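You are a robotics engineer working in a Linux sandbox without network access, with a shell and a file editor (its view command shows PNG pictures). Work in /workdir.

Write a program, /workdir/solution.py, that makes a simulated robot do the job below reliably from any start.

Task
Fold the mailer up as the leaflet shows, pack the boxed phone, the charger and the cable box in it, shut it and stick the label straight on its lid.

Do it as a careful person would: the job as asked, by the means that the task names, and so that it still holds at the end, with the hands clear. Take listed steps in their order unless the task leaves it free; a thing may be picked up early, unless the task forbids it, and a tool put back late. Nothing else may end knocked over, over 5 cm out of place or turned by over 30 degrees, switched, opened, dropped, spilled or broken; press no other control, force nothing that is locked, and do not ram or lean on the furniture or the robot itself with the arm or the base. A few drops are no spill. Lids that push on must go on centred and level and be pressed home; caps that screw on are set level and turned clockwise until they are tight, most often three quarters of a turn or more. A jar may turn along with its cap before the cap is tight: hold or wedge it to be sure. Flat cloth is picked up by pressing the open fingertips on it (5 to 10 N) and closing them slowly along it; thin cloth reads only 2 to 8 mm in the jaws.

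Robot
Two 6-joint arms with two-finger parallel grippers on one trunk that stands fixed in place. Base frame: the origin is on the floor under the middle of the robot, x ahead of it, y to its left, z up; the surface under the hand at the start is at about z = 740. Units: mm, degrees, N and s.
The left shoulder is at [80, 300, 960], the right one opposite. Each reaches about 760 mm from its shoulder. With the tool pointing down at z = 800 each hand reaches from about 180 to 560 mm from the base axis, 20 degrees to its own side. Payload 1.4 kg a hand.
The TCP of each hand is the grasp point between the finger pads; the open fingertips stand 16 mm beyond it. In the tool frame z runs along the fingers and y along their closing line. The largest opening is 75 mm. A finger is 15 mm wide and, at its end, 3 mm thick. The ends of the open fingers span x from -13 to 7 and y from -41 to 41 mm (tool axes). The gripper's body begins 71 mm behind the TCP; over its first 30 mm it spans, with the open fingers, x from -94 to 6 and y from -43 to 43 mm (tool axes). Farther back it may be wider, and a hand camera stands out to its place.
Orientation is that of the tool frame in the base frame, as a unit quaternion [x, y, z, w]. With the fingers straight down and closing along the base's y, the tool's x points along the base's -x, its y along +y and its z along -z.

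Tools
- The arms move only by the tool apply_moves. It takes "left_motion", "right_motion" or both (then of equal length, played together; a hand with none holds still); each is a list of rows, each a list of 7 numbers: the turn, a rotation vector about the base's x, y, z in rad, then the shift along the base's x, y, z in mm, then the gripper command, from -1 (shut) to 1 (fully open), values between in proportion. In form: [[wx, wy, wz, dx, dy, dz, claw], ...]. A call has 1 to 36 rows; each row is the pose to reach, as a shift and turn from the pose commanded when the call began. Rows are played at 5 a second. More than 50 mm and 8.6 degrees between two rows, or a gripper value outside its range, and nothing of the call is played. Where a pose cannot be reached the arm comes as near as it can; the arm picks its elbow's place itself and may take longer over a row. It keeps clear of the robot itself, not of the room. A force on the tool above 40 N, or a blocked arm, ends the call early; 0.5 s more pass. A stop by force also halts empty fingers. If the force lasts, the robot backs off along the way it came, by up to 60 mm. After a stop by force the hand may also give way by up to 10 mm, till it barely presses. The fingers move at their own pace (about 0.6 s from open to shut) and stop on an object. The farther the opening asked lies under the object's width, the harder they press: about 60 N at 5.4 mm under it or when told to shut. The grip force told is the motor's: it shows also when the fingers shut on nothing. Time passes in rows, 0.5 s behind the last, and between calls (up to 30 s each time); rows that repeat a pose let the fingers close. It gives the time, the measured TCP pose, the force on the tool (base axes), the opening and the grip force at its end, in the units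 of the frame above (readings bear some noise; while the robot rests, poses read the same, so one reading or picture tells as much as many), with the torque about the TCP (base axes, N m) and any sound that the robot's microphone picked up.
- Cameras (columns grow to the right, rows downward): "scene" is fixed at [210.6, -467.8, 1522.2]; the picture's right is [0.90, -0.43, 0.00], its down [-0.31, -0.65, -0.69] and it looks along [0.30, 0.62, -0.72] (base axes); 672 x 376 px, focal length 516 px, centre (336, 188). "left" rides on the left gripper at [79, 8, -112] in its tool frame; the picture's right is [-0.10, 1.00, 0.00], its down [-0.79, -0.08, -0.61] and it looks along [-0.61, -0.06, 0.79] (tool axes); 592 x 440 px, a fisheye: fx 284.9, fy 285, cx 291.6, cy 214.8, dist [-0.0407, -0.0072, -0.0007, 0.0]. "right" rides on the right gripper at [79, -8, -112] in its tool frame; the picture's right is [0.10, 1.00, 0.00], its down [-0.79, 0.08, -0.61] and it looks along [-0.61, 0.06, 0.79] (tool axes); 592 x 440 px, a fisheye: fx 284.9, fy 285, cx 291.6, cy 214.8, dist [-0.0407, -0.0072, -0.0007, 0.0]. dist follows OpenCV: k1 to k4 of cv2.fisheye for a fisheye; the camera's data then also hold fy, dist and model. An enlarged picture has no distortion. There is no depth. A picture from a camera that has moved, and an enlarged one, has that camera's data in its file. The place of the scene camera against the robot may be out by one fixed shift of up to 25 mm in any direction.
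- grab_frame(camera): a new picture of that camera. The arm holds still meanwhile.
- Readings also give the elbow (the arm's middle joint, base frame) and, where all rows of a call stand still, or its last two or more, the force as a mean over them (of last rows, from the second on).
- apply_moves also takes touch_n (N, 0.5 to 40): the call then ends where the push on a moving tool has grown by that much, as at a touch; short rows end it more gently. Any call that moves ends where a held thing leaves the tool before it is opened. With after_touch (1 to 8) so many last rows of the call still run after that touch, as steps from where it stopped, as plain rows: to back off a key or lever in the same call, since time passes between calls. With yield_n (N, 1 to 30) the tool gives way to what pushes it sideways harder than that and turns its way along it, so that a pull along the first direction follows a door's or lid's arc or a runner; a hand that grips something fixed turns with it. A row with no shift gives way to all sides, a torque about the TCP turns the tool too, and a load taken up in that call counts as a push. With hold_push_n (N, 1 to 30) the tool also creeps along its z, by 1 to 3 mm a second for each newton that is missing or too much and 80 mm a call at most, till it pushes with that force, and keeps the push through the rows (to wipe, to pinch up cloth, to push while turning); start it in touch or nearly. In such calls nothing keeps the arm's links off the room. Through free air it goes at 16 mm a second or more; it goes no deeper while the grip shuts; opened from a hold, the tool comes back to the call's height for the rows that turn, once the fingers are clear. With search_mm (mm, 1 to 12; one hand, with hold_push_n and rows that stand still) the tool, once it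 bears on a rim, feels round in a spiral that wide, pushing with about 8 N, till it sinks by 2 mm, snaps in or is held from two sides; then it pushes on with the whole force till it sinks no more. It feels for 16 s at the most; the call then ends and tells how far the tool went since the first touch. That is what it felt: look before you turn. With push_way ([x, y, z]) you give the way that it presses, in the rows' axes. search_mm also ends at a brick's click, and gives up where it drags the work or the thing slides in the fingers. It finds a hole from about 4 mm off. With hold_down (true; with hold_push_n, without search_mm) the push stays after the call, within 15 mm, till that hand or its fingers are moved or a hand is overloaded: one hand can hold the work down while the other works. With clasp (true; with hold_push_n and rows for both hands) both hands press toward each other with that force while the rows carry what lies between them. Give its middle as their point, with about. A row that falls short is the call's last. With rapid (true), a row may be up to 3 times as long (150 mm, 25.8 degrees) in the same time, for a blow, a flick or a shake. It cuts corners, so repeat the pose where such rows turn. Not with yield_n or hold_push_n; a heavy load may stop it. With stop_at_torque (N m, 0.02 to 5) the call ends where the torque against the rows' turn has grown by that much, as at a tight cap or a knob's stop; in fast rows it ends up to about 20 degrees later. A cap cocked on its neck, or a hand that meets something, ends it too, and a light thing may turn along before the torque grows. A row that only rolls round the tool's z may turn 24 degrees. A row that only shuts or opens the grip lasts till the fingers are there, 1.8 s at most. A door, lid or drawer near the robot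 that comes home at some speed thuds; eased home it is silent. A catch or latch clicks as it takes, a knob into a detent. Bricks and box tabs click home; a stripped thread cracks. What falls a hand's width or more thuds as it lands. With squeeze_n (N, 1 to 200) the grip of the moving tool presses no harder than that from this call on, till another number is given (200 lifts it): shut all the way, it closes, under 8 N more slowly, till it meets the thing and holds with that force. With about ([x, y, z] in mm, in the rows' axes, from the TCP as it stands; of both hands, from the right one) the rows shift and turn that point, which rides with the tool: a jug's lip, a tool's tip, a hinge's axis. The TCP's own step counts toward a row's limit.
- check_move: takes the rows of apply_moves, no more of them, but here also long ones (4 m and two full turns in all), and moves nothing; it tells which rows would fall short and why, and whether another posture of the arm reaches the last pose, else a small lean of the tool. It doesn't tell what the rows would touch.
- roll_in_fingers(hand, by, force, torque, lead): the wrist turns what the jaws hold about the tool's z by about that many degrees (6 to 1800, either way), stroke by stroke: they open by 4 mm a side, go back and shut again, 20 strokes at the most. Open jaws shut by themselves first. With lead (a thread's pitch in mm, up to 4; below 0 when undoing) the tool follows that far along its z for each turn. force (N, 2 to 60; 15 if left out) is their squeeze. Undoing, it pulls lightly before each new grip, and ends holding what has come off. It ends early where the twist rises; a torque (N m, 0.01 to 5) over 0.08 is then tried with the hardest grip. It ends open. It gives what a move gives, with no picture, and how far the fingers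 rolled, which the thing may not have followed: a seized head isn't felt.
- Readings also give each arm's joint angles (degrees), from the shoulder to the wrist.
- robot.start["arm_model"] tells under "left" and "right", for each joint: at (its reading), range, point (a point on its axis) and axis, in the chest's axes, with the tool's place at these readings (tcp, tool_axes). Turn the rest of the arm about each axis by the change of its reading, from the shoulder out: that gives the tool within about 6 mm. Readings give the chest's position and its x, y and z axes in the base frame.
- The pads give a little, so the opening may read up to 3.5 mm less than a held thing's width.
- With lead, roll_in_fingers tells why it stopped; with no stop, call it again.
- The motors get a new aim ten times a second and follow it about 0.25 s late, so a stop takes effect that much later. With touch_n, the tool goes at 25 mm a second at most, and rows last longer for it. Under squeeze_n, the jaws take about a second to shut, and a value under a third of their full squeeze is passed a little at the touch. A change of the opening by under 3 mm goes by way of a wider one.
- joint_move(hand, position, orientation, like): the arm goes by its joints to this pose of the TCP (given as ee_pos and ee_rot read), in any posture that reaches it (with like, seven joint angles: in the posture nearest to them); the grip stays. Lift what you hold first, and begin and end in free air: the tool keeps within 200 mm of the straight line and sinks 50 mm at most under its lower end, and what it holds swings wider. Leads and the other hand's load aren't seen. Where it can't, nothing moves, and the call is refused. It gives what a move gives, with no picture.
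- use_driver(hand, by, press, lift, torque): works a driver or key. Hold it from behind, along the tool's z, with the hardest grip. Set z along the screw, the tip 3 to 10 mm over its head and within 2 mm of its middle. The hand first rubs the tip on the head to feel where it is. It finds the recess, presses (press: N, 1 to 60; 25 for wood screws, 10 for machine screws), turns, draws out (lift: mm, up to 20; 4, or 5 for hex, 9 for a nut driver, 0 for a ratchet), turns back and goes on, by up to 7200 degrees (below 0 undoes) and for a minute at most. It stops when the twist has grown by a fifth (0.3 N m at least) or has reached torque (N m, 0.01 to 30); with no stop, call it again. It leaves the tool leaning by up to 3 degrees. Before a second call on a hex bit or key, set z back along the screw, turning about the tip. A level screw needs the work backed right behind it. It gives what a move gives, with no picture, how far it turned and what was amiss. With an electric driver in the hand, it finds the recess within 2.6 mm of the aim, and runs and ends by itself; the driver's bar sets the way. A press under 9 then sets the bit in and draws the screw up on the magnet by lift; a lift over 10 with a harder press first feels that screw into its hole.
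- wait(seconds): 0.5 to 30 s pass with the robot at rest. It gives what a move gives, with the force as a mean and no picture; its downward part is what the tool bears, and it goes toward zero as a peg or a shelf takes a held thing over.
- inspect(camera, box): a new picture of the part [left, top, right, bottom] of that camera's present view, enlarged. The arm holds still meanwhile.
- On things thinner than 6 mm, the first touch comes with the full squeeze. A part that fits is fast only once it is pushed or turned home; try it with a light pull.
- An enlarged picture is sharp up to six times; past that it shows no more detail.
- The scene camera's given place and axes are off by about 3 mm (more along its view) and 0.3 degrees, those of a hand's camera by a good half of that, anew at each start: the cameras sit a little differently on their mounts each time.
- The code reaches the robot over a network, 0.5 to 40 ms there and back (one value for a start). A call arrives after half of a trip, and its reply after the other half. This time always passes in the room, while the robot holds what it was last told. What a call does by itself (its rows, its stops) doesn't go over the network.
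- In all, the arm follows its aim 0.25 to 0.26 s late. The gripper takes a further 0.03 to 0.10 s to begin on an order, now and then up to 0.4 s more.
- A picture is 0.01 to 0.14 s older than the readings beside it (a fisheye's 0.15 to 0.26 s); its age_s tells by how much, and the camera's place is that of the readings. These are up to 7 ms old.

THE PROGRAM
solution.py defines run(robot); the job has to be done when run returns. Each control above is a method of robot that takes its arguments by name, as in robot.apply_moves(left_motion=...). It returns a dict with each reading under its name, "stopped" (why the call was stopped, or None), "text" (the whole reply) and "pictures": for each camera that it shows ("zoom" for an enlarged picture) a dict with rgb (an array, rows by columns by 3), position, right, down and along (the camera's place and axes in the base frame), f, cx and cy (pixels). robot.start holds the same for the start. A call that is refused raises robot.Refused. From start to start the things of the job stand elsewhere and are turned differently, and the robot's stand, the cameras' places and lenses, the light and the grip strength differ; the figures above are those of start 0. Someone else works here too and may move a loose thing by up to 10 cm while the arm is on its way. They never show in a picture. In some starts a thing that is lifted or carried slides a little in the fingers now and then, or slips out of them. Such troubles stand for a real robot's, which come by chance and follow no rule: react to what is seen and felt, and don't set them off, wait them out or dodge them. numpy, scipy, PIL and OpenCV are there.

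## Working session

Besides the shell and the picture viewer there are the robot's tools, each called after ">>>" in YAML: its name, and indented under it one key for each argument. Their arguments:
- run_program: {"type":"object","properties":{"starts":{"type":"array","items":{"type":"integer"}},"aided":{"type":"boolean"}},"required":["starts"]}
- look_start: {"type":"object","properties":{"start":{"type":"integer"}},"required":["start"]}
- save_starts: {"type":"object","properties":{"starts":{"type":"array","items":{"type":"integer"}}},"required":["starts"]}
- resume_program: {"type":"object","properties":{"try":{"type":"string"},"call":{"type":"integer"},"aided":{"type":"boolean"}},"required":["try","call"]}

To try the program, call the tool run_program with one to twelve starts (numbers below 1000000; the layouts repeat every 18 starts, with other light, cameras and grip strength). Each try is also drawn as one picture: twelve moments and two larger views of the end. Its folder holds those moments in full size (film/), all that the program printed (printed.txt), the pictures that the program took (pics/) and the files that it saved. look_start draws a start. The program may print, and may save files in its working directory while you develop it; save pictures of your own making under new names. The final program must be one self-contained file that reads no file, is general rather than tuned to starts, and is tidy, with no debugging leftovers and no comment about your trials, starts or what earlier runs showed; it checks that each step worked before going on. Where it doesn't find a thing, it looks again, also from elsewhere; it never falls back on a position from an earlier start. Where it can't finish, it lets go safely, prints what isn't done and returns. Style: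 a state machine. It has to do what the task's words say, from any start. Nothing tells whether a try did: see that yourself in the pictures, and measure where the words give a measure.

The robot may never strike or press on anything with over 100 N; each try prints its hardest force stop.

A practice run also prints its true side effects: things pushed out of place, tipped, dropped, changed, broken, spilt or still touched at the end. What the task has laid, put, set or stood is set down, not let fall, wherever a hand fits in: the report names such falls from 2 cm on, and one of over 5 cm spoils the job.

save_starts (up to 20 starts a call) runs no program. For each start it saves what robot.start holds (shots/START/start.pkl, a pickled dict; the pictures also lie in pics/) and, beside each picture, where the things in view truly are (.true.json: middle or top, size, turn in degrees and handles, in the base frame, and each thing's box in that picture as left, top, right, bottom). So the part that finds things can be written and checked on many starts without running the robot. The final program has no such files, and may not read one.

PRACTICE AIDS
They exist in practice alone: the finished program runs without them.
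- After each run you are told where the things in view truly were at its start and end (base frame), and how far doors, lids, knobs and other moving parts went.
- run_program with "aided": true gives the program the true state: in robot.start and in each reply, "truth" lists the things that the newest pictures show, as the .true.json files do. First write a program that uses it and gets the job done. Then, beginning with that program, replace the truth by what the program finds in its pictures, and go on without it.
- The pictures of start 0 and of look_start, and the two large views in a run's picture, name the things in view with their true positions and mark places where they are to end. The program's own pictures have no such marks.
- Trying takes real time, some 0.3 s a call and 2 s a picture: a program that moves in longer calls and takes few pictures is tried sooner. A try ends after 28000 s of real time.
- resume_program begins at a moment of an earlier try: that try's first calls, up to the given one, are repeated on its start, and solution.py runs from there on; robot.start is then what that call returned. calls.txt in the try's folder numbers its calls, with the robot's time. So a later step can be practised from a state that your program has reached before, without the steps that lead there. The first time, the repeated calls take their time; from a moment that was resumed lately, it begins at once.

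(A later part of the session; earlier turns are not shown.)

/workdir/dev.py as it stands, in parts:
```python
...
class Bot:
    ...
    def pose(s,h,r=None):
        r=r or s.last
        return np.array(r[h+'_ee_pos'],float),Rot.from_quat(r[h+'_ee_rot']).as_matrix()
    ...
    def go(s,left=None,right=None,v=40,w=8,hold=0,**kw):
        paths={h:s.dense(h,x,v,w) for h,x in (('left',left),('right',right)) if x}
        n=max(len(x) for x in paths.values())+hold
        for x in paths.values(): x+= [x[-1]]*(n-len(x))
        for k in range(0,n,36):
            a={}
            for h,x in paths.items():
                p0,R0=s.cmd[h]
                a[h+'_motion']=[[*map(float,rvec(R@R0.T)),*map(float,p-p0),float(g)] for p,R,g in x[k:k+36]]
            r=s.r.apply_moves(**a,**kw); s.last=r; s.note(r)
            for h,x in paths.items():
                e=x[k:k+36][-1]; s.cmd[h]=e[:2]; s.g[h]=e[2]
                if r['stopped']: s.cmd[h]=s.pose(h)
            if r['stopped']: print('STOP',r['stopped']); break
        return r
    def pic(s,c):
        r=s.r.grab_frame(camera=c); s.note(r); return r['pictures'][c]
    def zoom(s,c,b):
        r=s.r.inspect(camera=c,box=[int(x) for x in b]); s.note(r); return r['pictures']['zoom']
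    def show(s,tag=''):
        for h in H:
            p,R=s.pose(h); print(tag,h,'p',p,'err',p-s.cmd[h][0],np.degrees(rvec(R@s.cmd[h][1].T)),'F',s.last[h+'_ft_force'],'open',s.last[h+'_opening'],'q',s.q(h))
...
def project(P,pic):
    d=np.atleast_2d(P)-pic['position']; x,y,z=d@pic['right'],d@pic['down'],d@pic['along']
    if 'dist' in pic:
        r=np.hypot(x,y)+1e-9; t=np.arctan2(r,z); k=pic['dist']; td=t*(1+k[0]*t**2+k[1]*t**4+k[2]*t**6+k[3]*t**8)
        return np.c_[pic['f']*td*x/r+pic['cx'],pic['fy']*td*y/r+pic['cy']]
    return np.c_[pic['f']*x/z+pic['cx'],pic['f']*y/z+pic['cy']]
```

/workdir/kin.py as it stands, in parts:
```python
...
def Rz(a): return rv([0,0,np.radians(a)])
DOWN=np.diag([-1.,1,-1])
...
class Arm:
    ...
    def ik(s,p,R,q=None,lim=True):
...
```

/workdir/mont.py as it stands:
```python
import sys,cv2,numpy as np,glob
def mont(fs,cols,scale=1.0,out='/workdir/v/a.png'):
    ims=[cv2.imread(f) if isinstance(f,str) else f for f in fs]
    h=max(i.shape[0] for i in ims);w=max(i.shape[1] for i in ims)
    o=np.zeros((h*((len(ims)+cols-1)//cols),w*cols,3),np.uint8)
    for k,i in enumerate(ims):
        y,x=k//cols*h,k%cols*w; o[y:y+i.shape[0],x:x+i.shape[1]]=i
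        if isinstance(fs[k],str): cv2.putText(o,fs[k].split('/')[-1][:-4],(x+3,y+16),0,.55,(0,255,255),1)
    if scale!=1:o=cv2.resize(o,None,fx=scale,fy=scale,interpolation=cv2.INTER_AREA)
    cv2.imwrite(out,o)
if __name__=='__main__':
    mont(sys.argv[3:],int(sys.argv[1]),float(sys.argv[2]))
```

View /workdir/v/a.png

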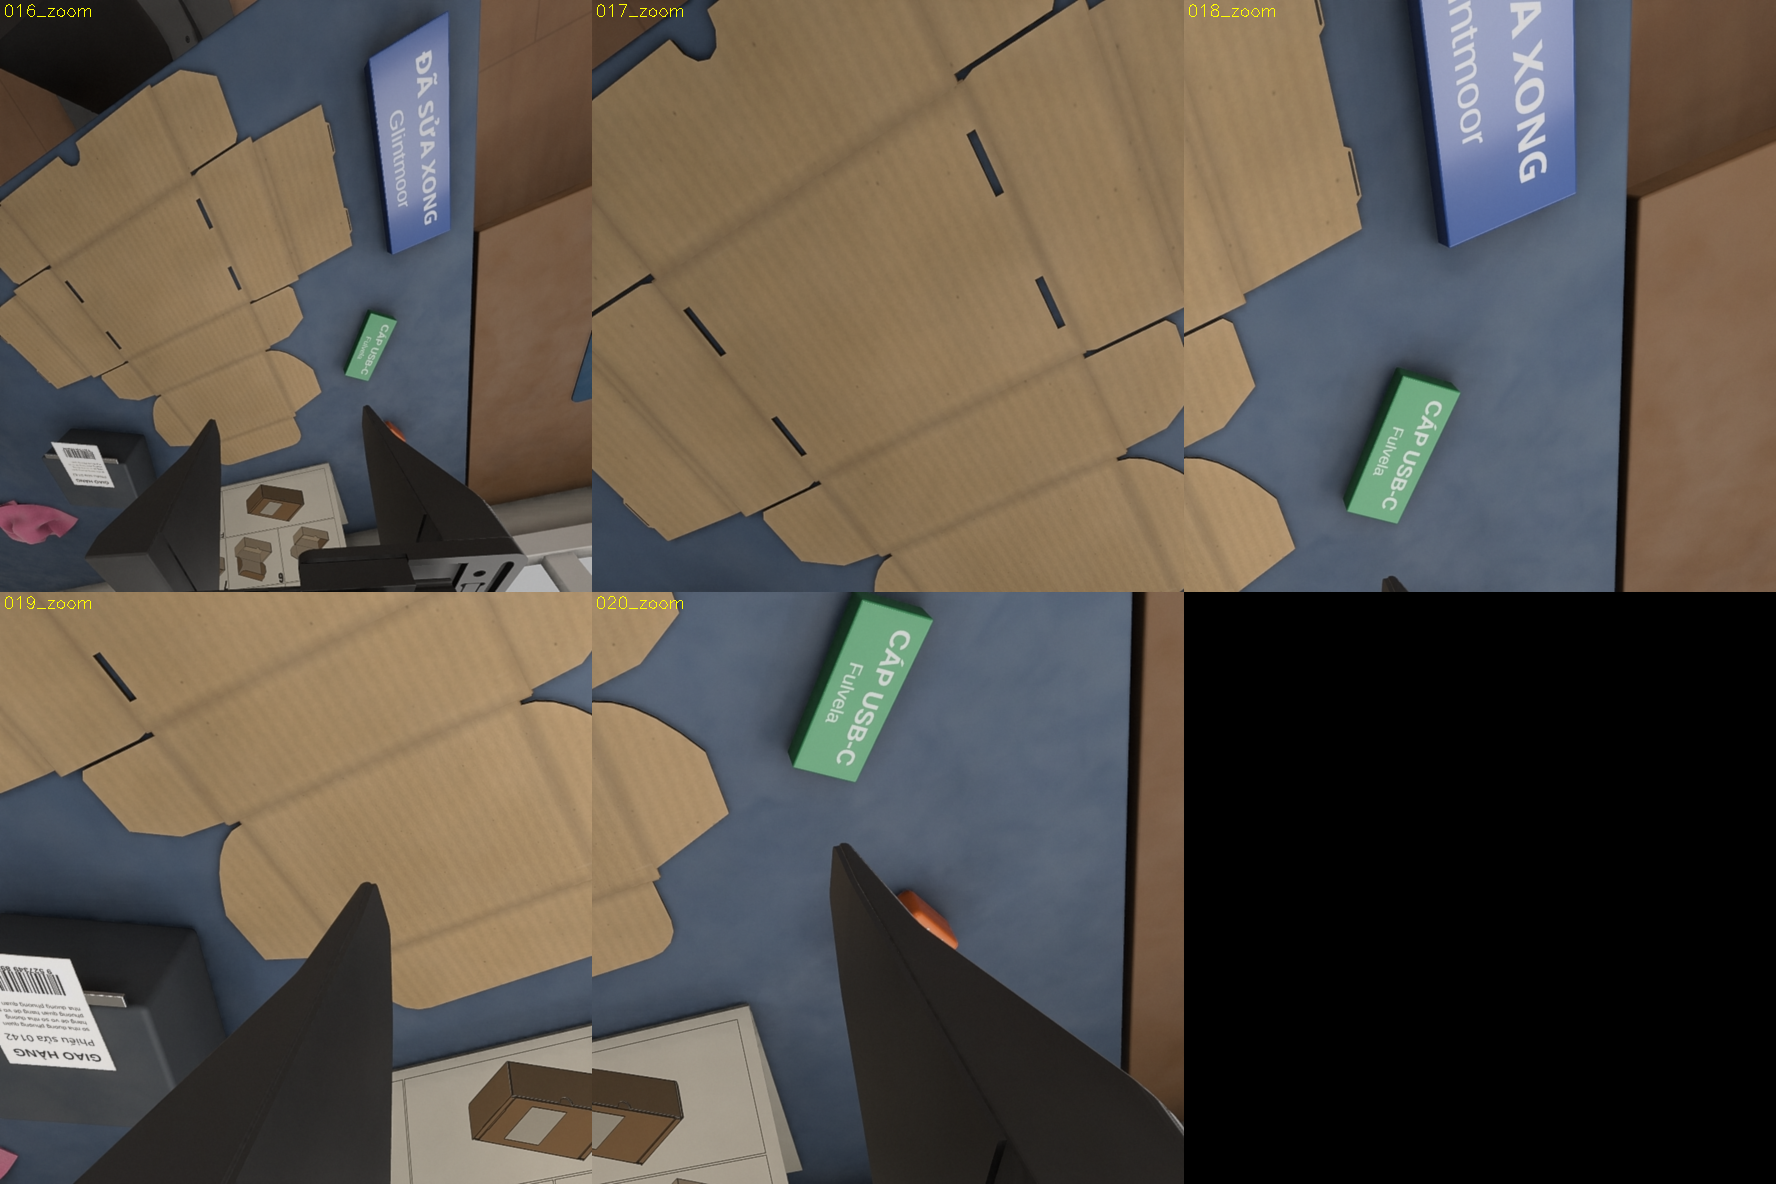

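```bash
cd /workdir; python3 - <<'E'
import re
s=open('dev.py').read()
s=s.replace("""        n=max(len(x) for x in paths.values())+hold
""","""        for h,x in paths.items():
            q=s.q(h)
            for p,R,g in x:
                q,e=s.arm[h].ik(p,R,q)
                if e>1: raise RuntimeError(f'unreachable {h} {p} {q} {e}')
        n=max(len(x) for x in paths.values())+hold
""")
open('dev.py','w').write(s)
E
cat > solution.py <<'E'
import sys; sys.path.insert(0,'/workdir')
from dev import *
def frame(z,y):
    z=np.array(z,float);z/=np.linalg.norm(z);y=np.array(y,float);y-=z*(y@z);y/=np.linalg.norm(y);return np.c_[np.cross(y,z),y,z]
def run(robot):
    b=Bot(robot)
    sc=robot.start['pictures']['scene']
    b.go(right=[([250,-200,960],Rz(-40)@DOWN),([120,-560,930],Rz(-80)@DOWN)],left=[([330,450,960],Rz(20)@DOWN)]); b.show()
    b.pic('scene')
    for x,y in [(230,240),(350,230),(260,330),(370,300)]: b.zoom('scene',[x-84,y-47,x+84,y+46])
    p=np.array([450,100,920.]); d=p-sc['position']; d/=np.linalg.norm(d)
    z=np.array([1,0,-.5]); z-=d*(z@d)
    for nm,R,g in (('y',frame(z,d),1),('y',frame(z,d),-1),('x',frame(z,np.cross(d,z)),-1),('x',frame(z,np.cross(d,z)),1),('x',frame(z,np.cross(d,z)),0)):
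        q,e=b.arm['left'].ik(p,R,b.q('left')); print(nm,q,e)
        if e>1:
            R=R@Rz(180); q,e=b.arm['left'].ik(p,R,b.q('left')); print(nm,q,e)
        if e>1: continue
        b.go(left=[(p,R,g)],hold=3); b.show()
        c=project(p-R[:,2]*40,sc)[0]
        b.zoom('scene',[c[0]-70,c[1]-39,c[0]+70,c[1]+39]); print(c, b.pose('left'))
        c=project(p-R[:,2]*80,sc)[0]
        b.zoom('scene',[c[0]-150,c[1]-84,c[0]+150,c[1]+84])
        b.pic('left')
E
```

```text
(no output)
```

>>> run_program:
  starts: [0]

```text
start 0: the program ran to its end; ended at 17 s after 26 calls; force stops 0; side effects: none; picture: runs/004_start0/film.png
truly, at the start (base frame, mm): mailer middle [318.0, 59.0, 741.0], turned -88.0 degrees; boxed phone middle [319.0, 342.0, 750.0], turned -90.0 degrees; mailer inside top [322.0, 60.0, 743.0], turned -88.0 degrees; charger middle [631.0, 272.0, 753.0], turned 29.0 degrees; cable box middle [474.0, 275.0, 749.0], turned -125.0 degrees; label middle [472.0, -153.0, 815.0], turned -117.0 degrees; mailer right front ear middle [236.0, -61.0, 741.0], turned to -0.0 degrees (shut 90.0, open 0.0); mailer front wall middle [231.0, 57.0, 741.0], turned to 0.0 degrees (shut 90.0, open 0.0); mailer left inner wall middle [313.0, 250.0, 741.0], turned to 0.0 degrees (shut 90.0, open 0.0); mailer right outer wall middle [322.0, -67.0, 741.0], turned to -0.0 degrees (shut 90.0, open 0.0); mailer left wall top middle [313.0, 218.0, 741.0], turned to 0.0 degrees (shut 90.0, open 0.0); mailer right wall top middle [323.0, -99.0, 741.0], turned to 0.0 degrees (shut 90.0, open 0.0); mailer left back ear middle [400.0, 180.0, 741.0], turned to 0.0 degrees (shut 90.0, open 0.0); mailer left outer wall middle [314.0, 185.0,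 741.0], turned to -0.0 degrees (shut 90.0, open 0.0); mailer right inner wall middle [324.0, -132.0, 741.0], turned to 0.0 degrees (shut 90.0, open 0.0); mailer right back ear middle [407.0, -56.0, 741.0], turned to 0.0 degrees (shut 90.0, open 0.0)
truly, at the end (base frame, mm): mailer middle [318.0, 59.0, 741.0], turned -88.0 degrees; boxed phone middle [319.0, 342.0, 750.0], turned -90.0 degrees; mailer inside top [322.0, 60.0, 743.0], turned -88.0 degrees; charger middle [631.0, 272.0, 753.0], turned 29.0 degrees; cable box middle [474.0, 275.0, 749.0], turned -125.0 degrees; label middle [472.0, -153.0, 815.0], turned -117.0 degrees; mailer back wall middle [405.0, 62.0, 741.0], turned to -0.0 degrees (shut 90.0, open 0.0); mailer lid middle [491.0, 64.0, 741.0], turned to -0.0 degrees (shut 90.0, open 0.0); mailer left lid wing middle [488.0, 171.0, 741.0], turned to 0.0 degrees (shut 90.0, open 0.0); mailer left back ear middle [400.0, 180.0, 741.0], turned to 0.0 degrees (shut 90.0, open 0.0); spray bottle middle [257.0, -580.0, 796.0], turned -90.0 degrees; dust brush middle [257.0, -514.0, 780.0], turned -90.0 degrees; mailer tuck flap middle [572.0, 67.0, 741.0], turned to -0.0 degrees (shut 90.0, open 0.0); mailer left outer wall middle [314.0, 185.0, 741.0], turned to -0.0 degrees (shut 90.0, open 0.0); mailer right lid wing middle [495.0, -42.0, 741.0], turned to 0.0 degrees (shut 90.0, open 0.0); air blower middle [257.0, -448.0, 797.0], turned -90.0 degrees
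truly, parts that move: mailer right front ear turns from 90 (shut) to 0 (open) degrees: -0 at the start, -0 to -0 on the way, -0 at the end; mailer front wall turns from 90 (shut) to 0 (open) degrees: 0 at the start, 0 to 0 on the way, 0 at the end; mailer left inner wall turns from 90 (shut) to 0 (open) degrees: 0 at the start, 0 to 0 on the way, 0 at the end; mailer right outer wall turns from 90 (shut) to 0 (open) degrees: -0 at the start, -0 to -0 on the way, -0 at the end; mailer left wall top turns from 90 (shut) to 0 (open) degrees: 0 at the start, 0 to 0 on the way, 0 at the end; mailer right wall top turns from 90 (shut) to 0 (open) degrees: 0 at the start, 0 to 0 on the way, 0 at the end; mailer left back ear turns from 90 (shut) to 0 (open) degrees: 0 at the start, 0 to 0 on the way, 0 at the end; mailer left outer wall turns from 90 (shut) to 0 (open) degrees: -0 at the start, -0 to -0 on the way, -0 at the end
 3.6]
y [ 21.1  21.7 152.5 -80.4  84.5  44.1] 0.007533806724723711
 left p [445.5 100.2 917.8] err [-4.5  0.2 -2.2] [ 0.6  0.6 -0.5] F [-3.3, 0.9, 3.9] open 74.9 q [ 21.2  21.  153.2 -79.6  84.2  43.7]
 right p [ 119.6 -553.8  929.5] err [-0.4  6.2 -0.5] [ 0.2  0.6 -0.3] F [-0.1, 5.2, -1.4] open 74.9 q [-77.    8.5 107.1  64.7  90.6   3.4]
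[294.7 167.8] (array([445.5, 100.2, 917.8]), array([[-0.4,  0.3,  0.9],
       [-0.6,  0.7, -0.5],
       [-0.7, -0.7, -0.1]]))
y [ 21.1  21.7 152.5 -80.4  84.5  44.1] 0.0461453115642196
 left p [445.7 100.3 918.1] err [-4.3  0.3 -1.9] [ 0.5  0.7 -0.4] F [-2.5, 1.7, 1.6] open 0.0 q [ 21.2  21.  153.2 -79.6  84.2  43.8]
 right p [ 119.6 -554.   929.5] err [-0.4  6.  -0.5] [ 0.2  0.6 -0.3] F [-1.6, 5.5, -1.9] open 74.9 q [-77.    8.5 107.   64.7  90.6   3.4]
[294.7 167.8] (array([445.7, 100.3, 918.1]), array([[-0.4,  0.3,  0.9],
       [-0.6,  0.7, -0.5],
       [-0.7, -0.7, -0.1]]))
x [ 19.5  41.6 153.  -88.   81.1 118. ] 92.00773066552594
x [ 34.   22.  152.3 -80.4  97.4 -45. ] 0.014713488337498665
 left p [446.8 102.3 916.8] err [-3.2  2.3 -3.2] [ 0.1  1.1 -0.1] F [-2.9, 2.2, 4.1] open 0.0 q [ 33.9  21.4 153.1 -79.6  97.1 -44.5]
 right p [ 119.6 -554.3  929.8] err [-0.4  5.7 -0.2] [ 0.1  0.7 -0.3] F [-0.5, 5.0, -1.9] open 74.9 q [-77.    8.5 107.   64.7  90.6   3.4]
[294.7 167.8] (array([446.8, 102.3, 916.8]), array([[ 0.3,  0.4,  0.9],
       [ 0.7,  0.6, -0.4],
       [-0.7,  0.7, -0.1]]))
x [ 19.5  41.6 153.  -88.   81.1 118. ] 92.00773066552597
x [ 34.   22.  152.3 -80.4  97.4 -45. ] 0.0006068141290767057
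 left p [447.  102.8 916.8] err [-3.   2.8 -3.2] [ 0.1  1.1 -0.1] F [0.2, 0.4, -0.2] open 74.9 q [ 33.7  21.3 153.1 -79.6  97.  -44.5]
 right p [ 119.5 -554.5  929.9] err [-0.5  5.5 -0.1] [ 0.1  0.7 -0.3] F [-0.3, 4.9, -2.8] open 74.9 q [-77.    8.5 106.9  64.7  90.6   3.3]
[294.7 167.8] (array([447. , 102.8, 916.8]), array([[ 0.3,  0.4,  0.9],
       [ 0.7,  0.6, -0.4],
       [-0.7,  0.7, -0.1]]))
x [ 19.5  41.6 153.  -88.   81.1 118. ] 92.00773066552547
x [ 34.   22.  152.3 -80.4  97.4 -45. ] 0.0005561026893979572
 left p [446.9 102.6 916.8] err [-3.1  2.6 -3.2] [ 0.1  1.1 -0.1] F [-0.1, -0.1, -0.4] open 38.0 q [ 33.8  21.3 153.1 -79.6  97.  -44.5]
 right p [ 119.6 -554.7  930. ] err [-0.4  5.3  0. ] [ 0.1  0.7 -0.3] F [-0.5, 5.2, -1.7] open 74.9 q [-77.    8.6 106.9  64.7  90.6   3.3]
[294.7 167.8] (array([446.9, 102.6, 916.8]), array([[ 0.3,  0.4,  0.9],
       [ 0.7,  0.6, -0.4],
       [-0.7,  0.7, -0.1]]))
```

```bash
cd /workdir; P=runs/004_start0/pics; python3 mont.py 3 1 $P/008_zoom.png $P/012_zoom.png $P/009_zoom.png $P/016_zoom.png $P/020_zoom.png $P/017_zoom.png; python3 - <<'E'
import cv2,json,numpy as np
from dev import project
S=2.5
u,v=np.meshgrid(np.arange(-240,240,1/S),np.arange(300,-140,-1/S))
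a=np.radians(-88.2); P=np.c_[318+u.ravel()*np.cos(a)-v.ravel()*np.sin(a),59+u.ravel()*np.sin(a)+v.ravel()*np.cos(a),np.full(u.size,743.)]
out=np.zeros(u.shape+(3,),np.uint8)
for i in (3,4,5,6):
    j={k:np.array(x) for k,x in json.load(open(f'runs/004_start0/pics/{i:03d}_zoom.json')).items()}; im=cv2.imread(f'runs/004_start0/pics/{i:03d}_zoom.png')
    px=project(P,j).astype(np.float32).reshape(u.shape+(2,))
    w=cv2.remap(im,px[...,0],px[...,1],cv2.INTER_CUBIC); m=(px[...,0]>1)&(px[...,0]<670)&(px[...,1]>1)&(px[...,1]<374); out[m]=w[m]
cv2.imwrite('v/b.png',out)
E
```

```text
[ WARN:0@0.023] global loadsave.cpp:275 findDecoder imread_('runs/004_start0/pics/012_zoom.png'): can't open/read file: check file path/integrity
[ WARN:0@0.032] global loadsave.cpp:275 findDecoder imread_('runs/004_start0/pics/016_zoom.png'): can't open/read file: check file path/integrity
[ WARN:0@0.032] global loadsave.cpp:275 findDecoder imread_('runs/004_start0/pics/020_zoom.png'): can't open/read file: check file path/integrity
Traceback (most recent call last):
  File "/workdir/mont.py", line 12, in <module>
    mont(sys.argv[3:],int(sys.argv[1]),float(sys.argv[2]))
    ~~~~^^^^^^^^^^^^^^^^^^^^^^^^^^^^^^^^^^^^^^^^^^^^^^^^^^
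  File "/workdir/mont.py", line 4, in mont
    h=max(i.shape[0] for i in ims);w=max(i.shape[1] for i in ims)
  File "/workdir/mont.py", line 4, in <genexpr>
    h=max(i.shape[0] for i in ims);w=max(i.shape[1] for i in ims)
          ^^^^^^^
AttributeError: 'NoneType' object has no attribute 'shape'
```

View /workdir/v/a.png

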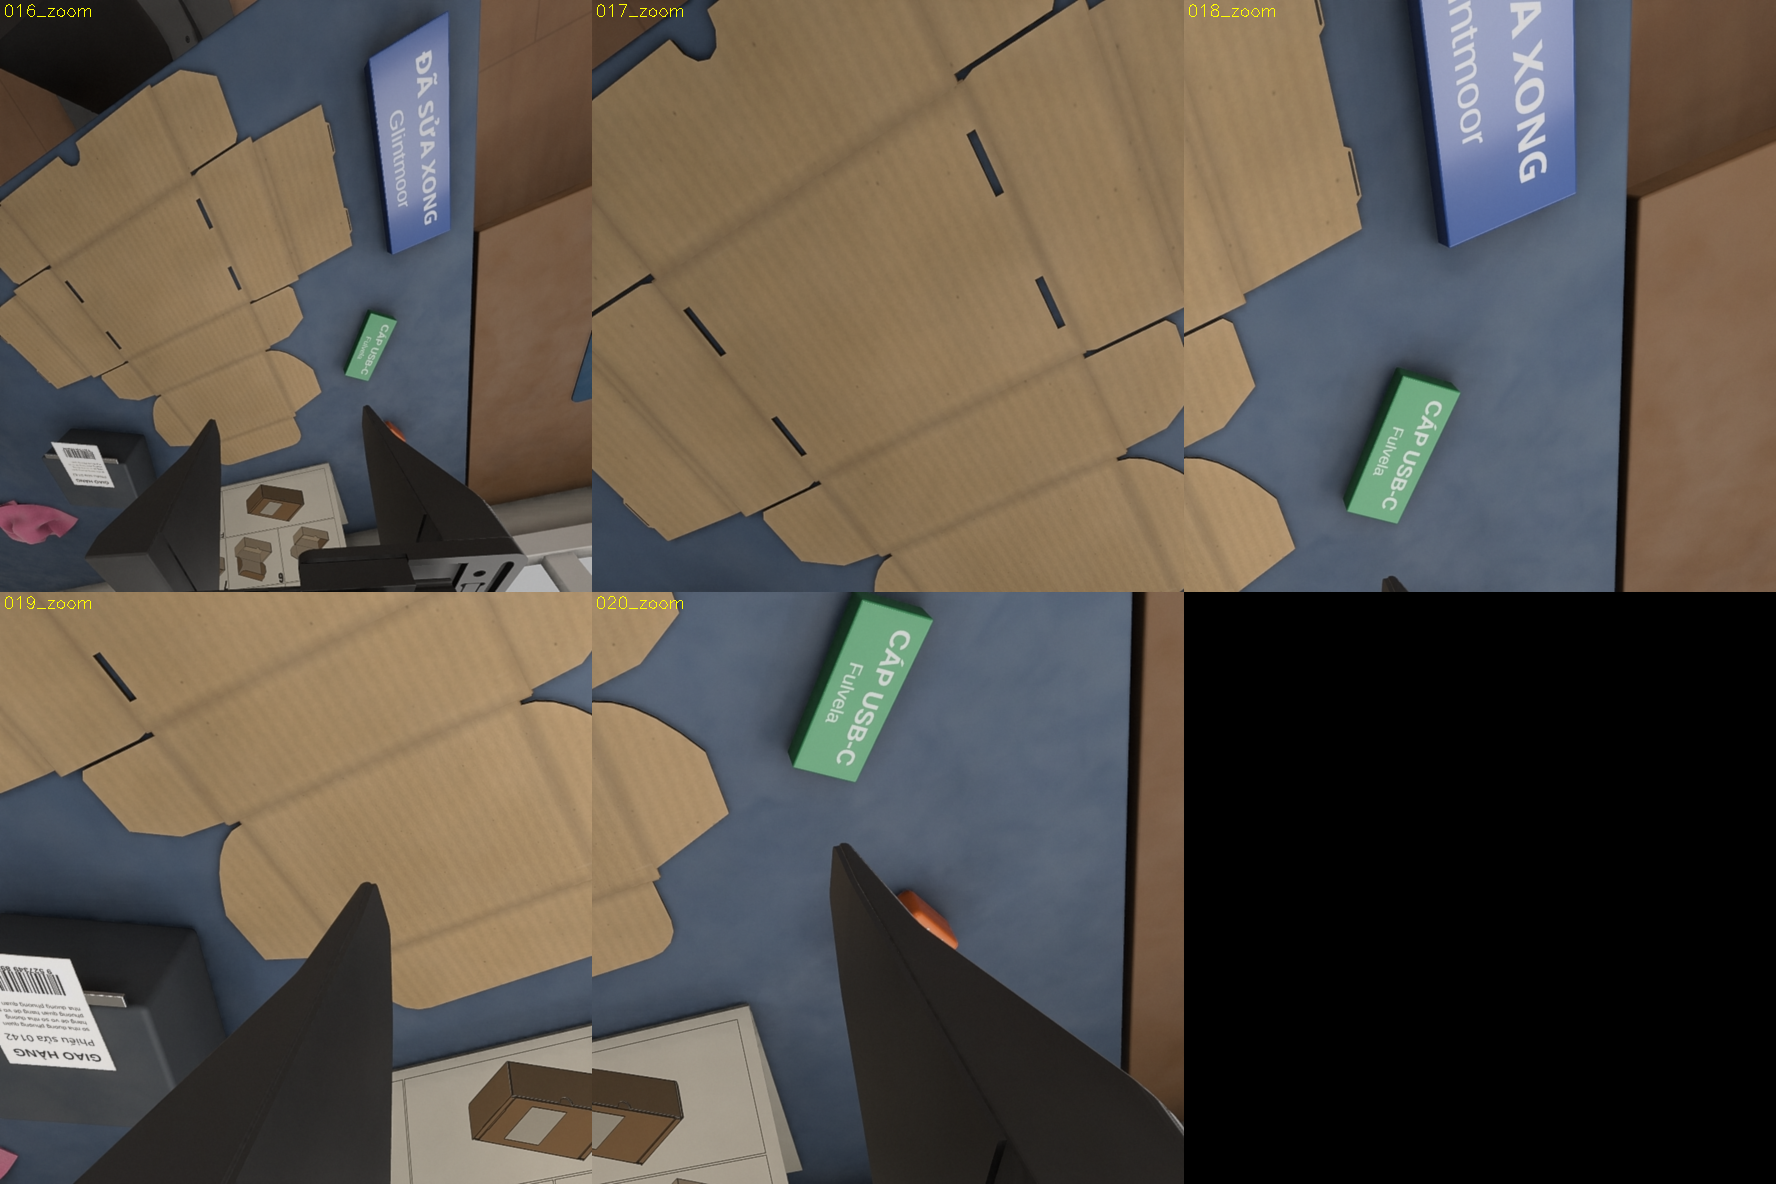

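View /workdir/v/b.png

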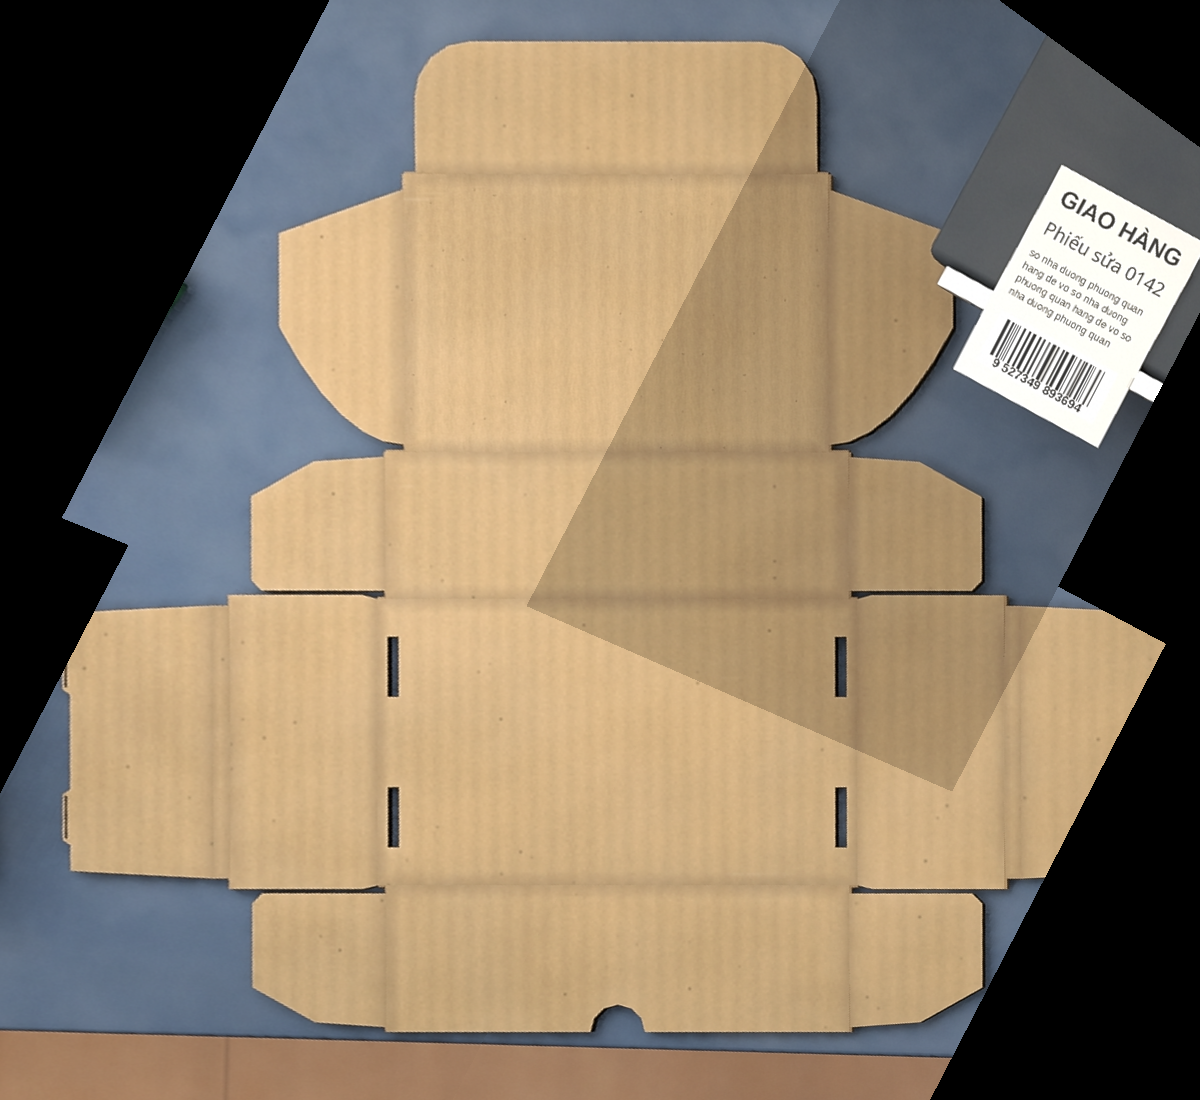

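```bash
cd /workdir
P=runs/004_start0/pics; ls $P | grep zoom.png | tr '\n' ' '; python3 mont.py 3 1 $P/008_zoom.png $P/012_zoom.png $P/009_zoom.png 2>/dev/null; cat runs/004_start0/calls.txt | tr '\n' ';'
```

```text
003_zoom.png 004_zoom.png 005_zoom.png 006_zoom.png 008_zoom.png 009_zoom.png 013_zoom.png 014_zoom.png 017_zoom.png 018_zoom.png 022_zoom.png 023_zoom.png 026_zoom.png 027_zoom.png 1 3.8 s apply_moves;2 3.8 s grab_frame;3 3.8 s inspect;4 3.8 s inspect;5 3.8 s inspect;6 3.9 s inspect;7 7.2 s apply_moves;8 7.2 s inspect;9 7.2 s inspect;10 7.2 s grab_frame;11 9.0 s apply_moves;12 9.0 s inspect;13 9.0 s inspect;14 9.0 s grab_frame;15 12.6 s apply_moves;16 12.6 s inspect;17 12.6 s inspect;18 12.7 s grab_frame;19 14.8 s apply_moves;20 14.8 s inspect;21 14.8 s inspect;22 14.9 s grab_frame;23 16.6 s apply_moves;24 16.6 s inspect;25 16.7 s inspect;26 16.7 s grab_frame;
```

```bash
cd /workdir; P=runs/004_start0/pics; python3 mont.py 3 1 $P/008_zoom.png $P/013_zoom.png $P/009_zoom.png $P/017_zoom.png $P/022_zoom.png $P/018_zoom.png; cat $P/008_zoom.json
```

```text
{"position": [210.6, -467.8, 1522.2], "right": [0.9023, -0.4311, 0.0], "down": [-0.3125, -0.654, -0.6889], "along": [0.297, 0.6216, -0.7248], "f": 2479.3, "cx": 537.6, "cy": 288.8, "age_s": 0.112}
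```

View /workdir/v/a.png

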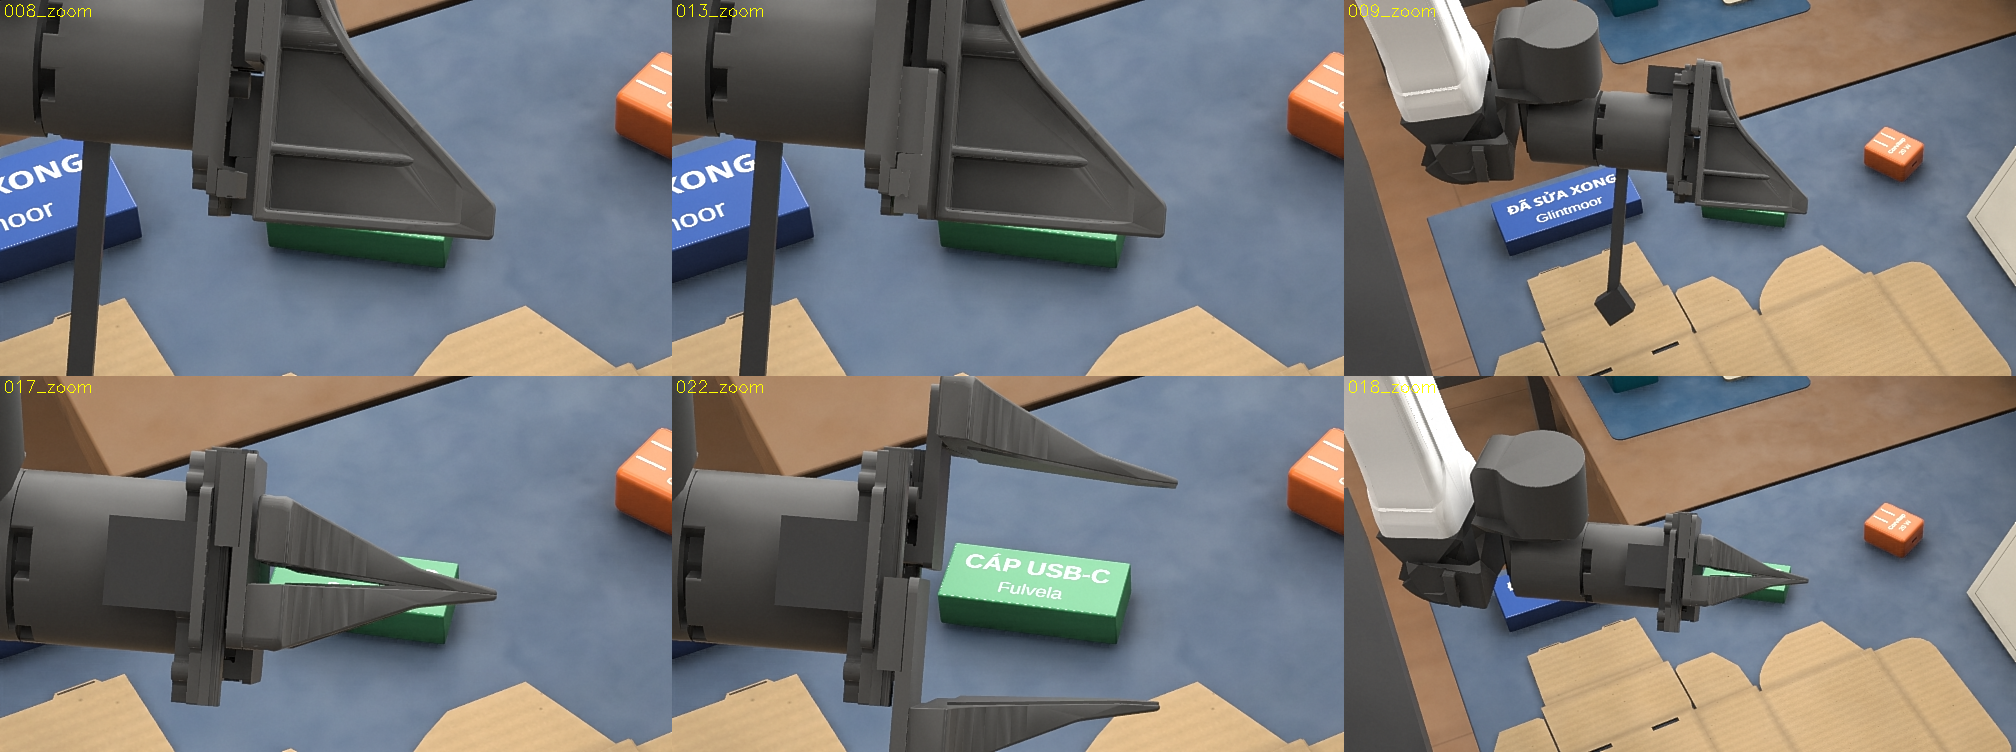

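```bash
cd /workdir
cat > vis.py <<'E'
import numpy as np, cv2
from scipy.spatial.transform import Rotation as Rot
def rv(v):
    a=np.linalg.norm(v)
    if a<1e-12: return np.eye(3)
    x,y,z=np.asarray(v)/a; K=np.array([[0,-z,y],[z,0,-x],[-y,x,0]])
    return np.eye(3)+np.sin(a)*K+(1-np.cos(a))*K@K
def Rz(a): return rv([0,0,np.radians(a)])
def pose(p,R):
    T=np.eye(4);T[:3,:3]=R;T[:3,3]=p;return T
def apply(T,P): return np.asarray(P,float)@T[:3,:3].T+T[:3,3]
HALF=1.5
def _panels():
    def both(half): return half+[(-u,v) for u,v in half[::-1]]
    def arc(c,r,a0,a1,n): return [(c[0]+r*np.cos(a),c[1]+r*np.sin(a)) for a in np.radians(np.linspace(a0,a1,n))]
    P={'base':(None,None,None,both([(96.2,-57.5),(96.2,57.5)])),
       'front':('base',(0,-57.5),(0,-1),both(arc((0,-116.3),10,90,0,4)+[(93,-116.3),(93,-57.5)])),
       'back':('base',(0,57.5),(0,1),both([(93,57.5),(93,116.6)])),
       'lid':('back',(0,116.6),(0,1),both([(85.2,116.6),(85.2,228.3)])),
       'flap':('lid',(0,228.3),(0,1),both([(80.4,228.3)]+arc((58.4,258.2),22,0,90,5)))}
    ear=[(93,60.4),(142,60.4),(146.3,64.5),(146.3,98.4),(121,112),(93,114)]
    wing=[(85.2,119),(95,121),(106.5,128.5),(117,139),(135,166.5),(135,203.3),(85.2,220.5)]
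    for n,s in (('R',1),('L',-1)):
        def m(poly,f=1): return [(s*u,f*v) for u,v in poly]
        P['fear'+n]=('front',(93*s,0),(s,0),m(ear,-1))
        P['bear'+n]=('back',(93*s,0),(s,0),m(ear))
        P['wing'+n]=('lid',(84.9*s,0),(s,0),m(wing))
        P['outer'+n]=('base',(96.2*s,0),(s,0),m([(96.2,-58.5),(155.4,-58.5),(155.4,58.5),(96.2,58.5)]))
        P['top'+n]=('outer'+n,(155.4*s,0),(s,0),m([(155.4,-54.7),(162.1,-54.7),(162.1,54.7),(155.4,54.7)]))
        P['inner'+n]=('top'+n,(162.1*s,0),(s,0),m([(162.1,-54.7),(219,-52),(219,52),(162.1,54.7)]))
    out={}
    for n,(par,h,o,poly) in P.items():
        poly=np.array(poly,float)
        x,y=poly.T
        if (x*np.roll(y,-1)-y*np.roll(x,-1)).sum()<0: poly=poly[::-1]
        out[n]=dict(parent=par,poly=poly)
        if par: out[n].update(hinge=np.r_[h,0.],out=np.r_[o,0.],axis=np.cross(np.r_[o,0.],[0,0,1.]))
    return out
PANELS=_panels(); NAMES=list(PANELS); HINGES=NAMES[1:]
def inside(poly,Q):
    a=poly[None];b=np.roll(poly,-1,0)[None];x=Q[:,None,0];y=Q[:,None,1]
    cross=((a[...,1]>y)!=(b[...,1]>y))&(x<(b[...,0]-a[...,0])*(y-a[...,1])/(b[...,1]-a[...,1]+1e-12)+a[...,0])
    return cross.sum(1)%2==1
def _samples(step=5.):
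    S=[]
    for k,n in enumerate(NAMES):
        pn=PANELS[n];poly=pn['poly']
        for a,b in zip(poly,np.roll(poly,-1,0)):
            L=np.linalg.norm(b-a)
            if L<4: continue
            t=(b-a)/L;o=np.array([t[1],-t[0]]);m=max(1,int(L/step))
            for f in (np.arange(m)+.5)/m:
                p=a+(b-a)*f;other=-1
                near=[j for j,q in enumerate(NAMES) if j!=k and inside(PANELS[q]['poly'],(p+.7*o)[None])[0]]
                if near:
                    if NAMES[near[0]]!=pn['parent']: continue
                    other=near[0]
                S.append((k,other,*p,*o))
    for su in (1,-1):
        for sv in (1,-1):
            for v in (21,27,33,39): S+=[(0,-2,87.3*su,v*sv,su,0),(0,-2,92*su,v*sv,-su,0)]
    S=np.array(S);z=np.zeros((len(S),1))
    return S[:,0].astype(int),S[:,1].astype(int),np.c_[S[:,2:4],z],np.c_[S[:,4:6],z]
EDGE_PANEL,EDGE_OTHER,EDGE_AT,EDGE_OUT=_samples()
def frames(T,ang):
    F={'base':T}
    for n in HINGES:
        p=PANELS[n];R=rv(p['axis']*np.radians(ang.get(n,0.)))
        F[n]=F[p['parent']]@pose(p['hinge']-R@p['hinge'],R)
    return F
def project(P,pic):
    d=np.atleast_2d(P)-pic['position']; x,y,z=d@pic['right'],d@pic['down'],d@pic['along']
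    if 'dist' in pic:
        r=np.hypot(x,y)+1e-9; t=np.minimum(np.arctan2(r,z),1.7); k=pic['dist']; td=t*(1+k[0]*t**2+k[1]*t**4+k[2]*t**6+k[3]*t**8)
        return np.c_[pic['f']*td*x/r+pic['cx'],pic['fy']*td*y/r+pic['cy']]
    z=np.maximum(z,1.)
    return np.c_[pic['f']*x/z+pic['cx'],pic['f']*y/z+pic['cy']]
def rays(px,pic):
    px=np.atleast_2d(px).astype(float);x=(px[:,0]-pic['cx'])/pic['f'];y=(px[:,1]-pic['cy'])/pic.get('fy',pic['f']);z=np.ones_like(x)
    if 'dist' in pic:
        td=np.hypot(x,y)+1e-9;t=td.copy();k=pic['dist']
        for _ in range(8): t=td/(1+k[0]*t**2+k[1]*t**4+k[2]*t**6+k[3]*t**8);t=np.minimum(t,1.7)
        x,y,z=x/td*np.sin(t),y/td*np.sin(t),np.cos(t)
    d=np.outer(x,pic['right'])+np.outer(y,pic['down'])+np.outer(z,pic['along'])
    return d/np.linalg.norm(d,axis=1)[:,None]
def on_plane(px,pic,z):
    d=rays(px,pic);return pic['position']+d*((z-pic['position'][2])/np.minimum(d[:,2],-1e-3))[:,None]
def cast(F,eye,P):
    """Per panel, the fraction of the way from eye to P at which the ray meets it (inf: misses)."""
    out=np.full((len(NAMES),len(P)),np.inf)
    for k,n in enumerate(NAMES):
        R,t=F[n][:3,:3],F[n][:3,3];e=(eye-t)@R;d=(P-eye)@R
        s=-e[2]/np.where(np.abs(d[:,2])<1e-9,1e-9,d[:,2]);Q=e[:2]+s[:,None]*d[:,:2];poly=PANELS[n]['poly']
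        m=(s>0)&(Q>=poly.min(0)).all(1)&(Q<=poly.max(0)).all(1)
        if m.any(): m[m]=inside(poly,Q[m])
        out[k,m]=s[m]
    return out
def edges(T,ang,eye,occlusion=True):
    """Visible edge points: index, place, outward step across the line of sight, kind (0 on background, 1 on card, 2 crease)."""
    F=frames(T,ang);M=np.array([F[n] for n in NAMES]);R=M[EDGE_PANEL,:3,:3]
    P=np.einsum('nij,nj->ni',R,EDGE_AT)+M[EDGE_PANEL,:3,3];O=np.einsum('nij,nj->ni',R,EDGE_OUT);N=R[:,:,2]
    V=eye-P;dist=np.linalg.norm(V,axis=1);V/=dist[:,None];face=(N*V).sum(1)
    X=np.cross(np.cross(N,O),V);X/=np.linalg.norm(X,axis=1)[:,None]+1e-9;X*=np.sign((X*O).sum(1))[:,None]
    Q=P+HALF*np.sign(face)[:,None]*N
    crease=EDGE_OTHER>=0;N2=M[np.maximum(EDGE_OTHER,0),:3,2];face2=(N2*V).sum(1);c=(N*N2).sum(1)
    rim=crease&(face*face2<0);fold=crease&~rim
    Q[rim]=(P+HALF*X)[rim]
    Q[fold]=(P+HALF*np.sign(face)[:,None]*(N+N2)/np.where(face>0,np.maximum(1+c,.5),np.sqrt(2+2*c+1e-6))[:,None])[fold]
    ok=np.where(crease,np.where(rim,np.maximum(np.abs(face),np.abs(face2)),np.minimum(np.abs(face),np.abs(face2)))>.12,np.abs(face)>.12)&~(fold&(c>.8))
    idx=np.flatnonzero(ok)
    s=cast(F,eye,Q[idx]+X[idx]*2.);gap=(s-1)*dist[idx]
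    own=np.zeros_like(s,bool);a=np.arange(len(idx));own[EDGE_PANEL[idx],a]=True;own[np.where(crease,EDGE_OTHER,EDGE_PANEL)[idx],a]=True
    hidden=((gap<-4)&~own).any(0)|(((cast(F,eye,Q[idx]-X[idx]*1.)-1)*dist[idx]<-4)&~own).any(0)
    kind=np.where(fold[idx],2,(np.isfinite(s)&~own).any(0)*1)
    kind[(EDGE_OTHER[idx]==-2)]=0
    keep=~hidden
    return idx[keep],Q[idx][keep],X[idx][keep],kind[keep],F
def draw(pic,T,ang,scale=2):
    im=cv2.resize(pic['rgb'][...,::-1],None,fx=scale,fy=scale,interpolation=cv2.INTER_CUBIC)
    idx,Q,X,kind,F=edges(T,ang,pic['position'])
    for p,k in zip(project(Q,pic),kind):
        if np.abs(p).max()<2000: cv2.circle(im,(int((p[0]+.5)*scale*4-2),int((p[1]+.5)*scale*4-2)),5,[(0,0,255),(0,255,0),(255,0,0)][k],-1,cv2.LINE_AA,2)
    return im
E
cat > tl.py <<'E'
import json,cv2,numpy as np,pickle
def load(f):
    f=f[:-4] if f.endswith('.png') else f
    j={k:(np.array(x) if isinstance(x,list) else x) for k,x in json.load(open(f+'.json')).items()}; j['rgb']=cv2.imread(f+'.png')[...,::-1].copy(); return j
def truth(s):
    T={}
    for c in ('scene','left','right'):
        for t in json.load(open(f'/workdir/shots/{s}/pics/000_{c}.true.json'))['things']: T[t['name']]=t
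    return T
def start(s): return pickle.load(open(f'/workdir/shots/{s}/start.pkl','rb'))
E
python3 - <<'E'
from vis import *; from tl import *; from mont import mont
ims=[]
for s,c in ((0,'right'),(3,'left'),(8,'right'),(5,'right'),(7,'right'),(16,'left')):
    t=truth(s)['mailer']; T=pose([*t['centre'][:2],741.5],Rz(t['yaw'])); p=start(s)['pictures'][c]
    ims.append(draw(p,T,{},1))
mont(ims,3)
print(len(EDGE_AT))
# colour stats
for s in range(18):
    t=truth(s)['mailer']; T=pose([*t['centre'][:2],741.5],Rz(t['yaw'])); o=[]
    for c in ('scene','right'):
        p=start(s)['pictures'][c]
        for Q in ([[0,0,0],[0,80,0],[50,0,0],[-50,0,0],[0,170,0]],[[-150,260,0],[150,260,0],[-190,130,0],[190,130,0],[-190,90,0]]):
            px=project(apply(T,Q),p).astype(int); px=np.clip(px,0,[590,375]); o.append(np.median(p['rgb'][px[:,1],px[:,0]],0).astype(int).tolist())
    print(s,o)
E
```

```text
779
0 [[184, 154, 113], [84, 97, 113], [186, 154, 113], [59, 53, 48]]
1 [[185, 150, 107], [101, 116, 117], [138, 115, 80], [73, 81, 76]]
2 [[191, 157, 115], [94, 105, 121], [166, 144, 107], [44, 47, 46]]
3 [[170, 143, 110], [79, 91, 110], [118, 100, 78], [53, 65, 83]]
4 [[179, 150, 102], [100, 114, 122], [142, 115, 76], [48, 54, 59]]
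5 [[174, 140, 97], [87, 95, 111], [193, 156, 108], [107, 111, 122]]
6 [[45, 43, 40], [65, 77, 94], [171, 146, 103], [77, 91, 107]]
7 [[171, 139, 102], [72, 78, 94], [181, 148, 111], [57, 50, 44]]
8 [[182, 154, 121], [98, 109, 130], [159, 137, 105], [41, 42, 41]]
9 [[182, 160, 125], [73, 89, 116], [43, 40, 40], [65, 74, 90]]
10 [[136, 123, 101], [61, 79, 105], [136, 120, 94], [55, 69, 87]]
11 [[180, 151, 112], [74, 87, 105], [40, 36, 35], [90, 104, 122]]
12 [[191, 157, 110], [85, 94, 91], [165, 140, 100], [75, 87, 98]]
13 [[169, 150, 114], [72, 89, 108], [179, 158, 121], [67, 85, 99]]
14 [[141, 121, 90], [60, 60, 61], [149, 127, 92], [57, 68, 83]]
15 [[163, 129, 84], [80, 79, 86], [153, 129, 93], [61, 74, 88]]
16 [[151, 130, 97], [63, 67, 82], [53, 50, 47], [52, 49, 48]]
17 [[169, 144, 103], [65, 82, 95], [177, 145, 100], [74, 85, 96]]
```

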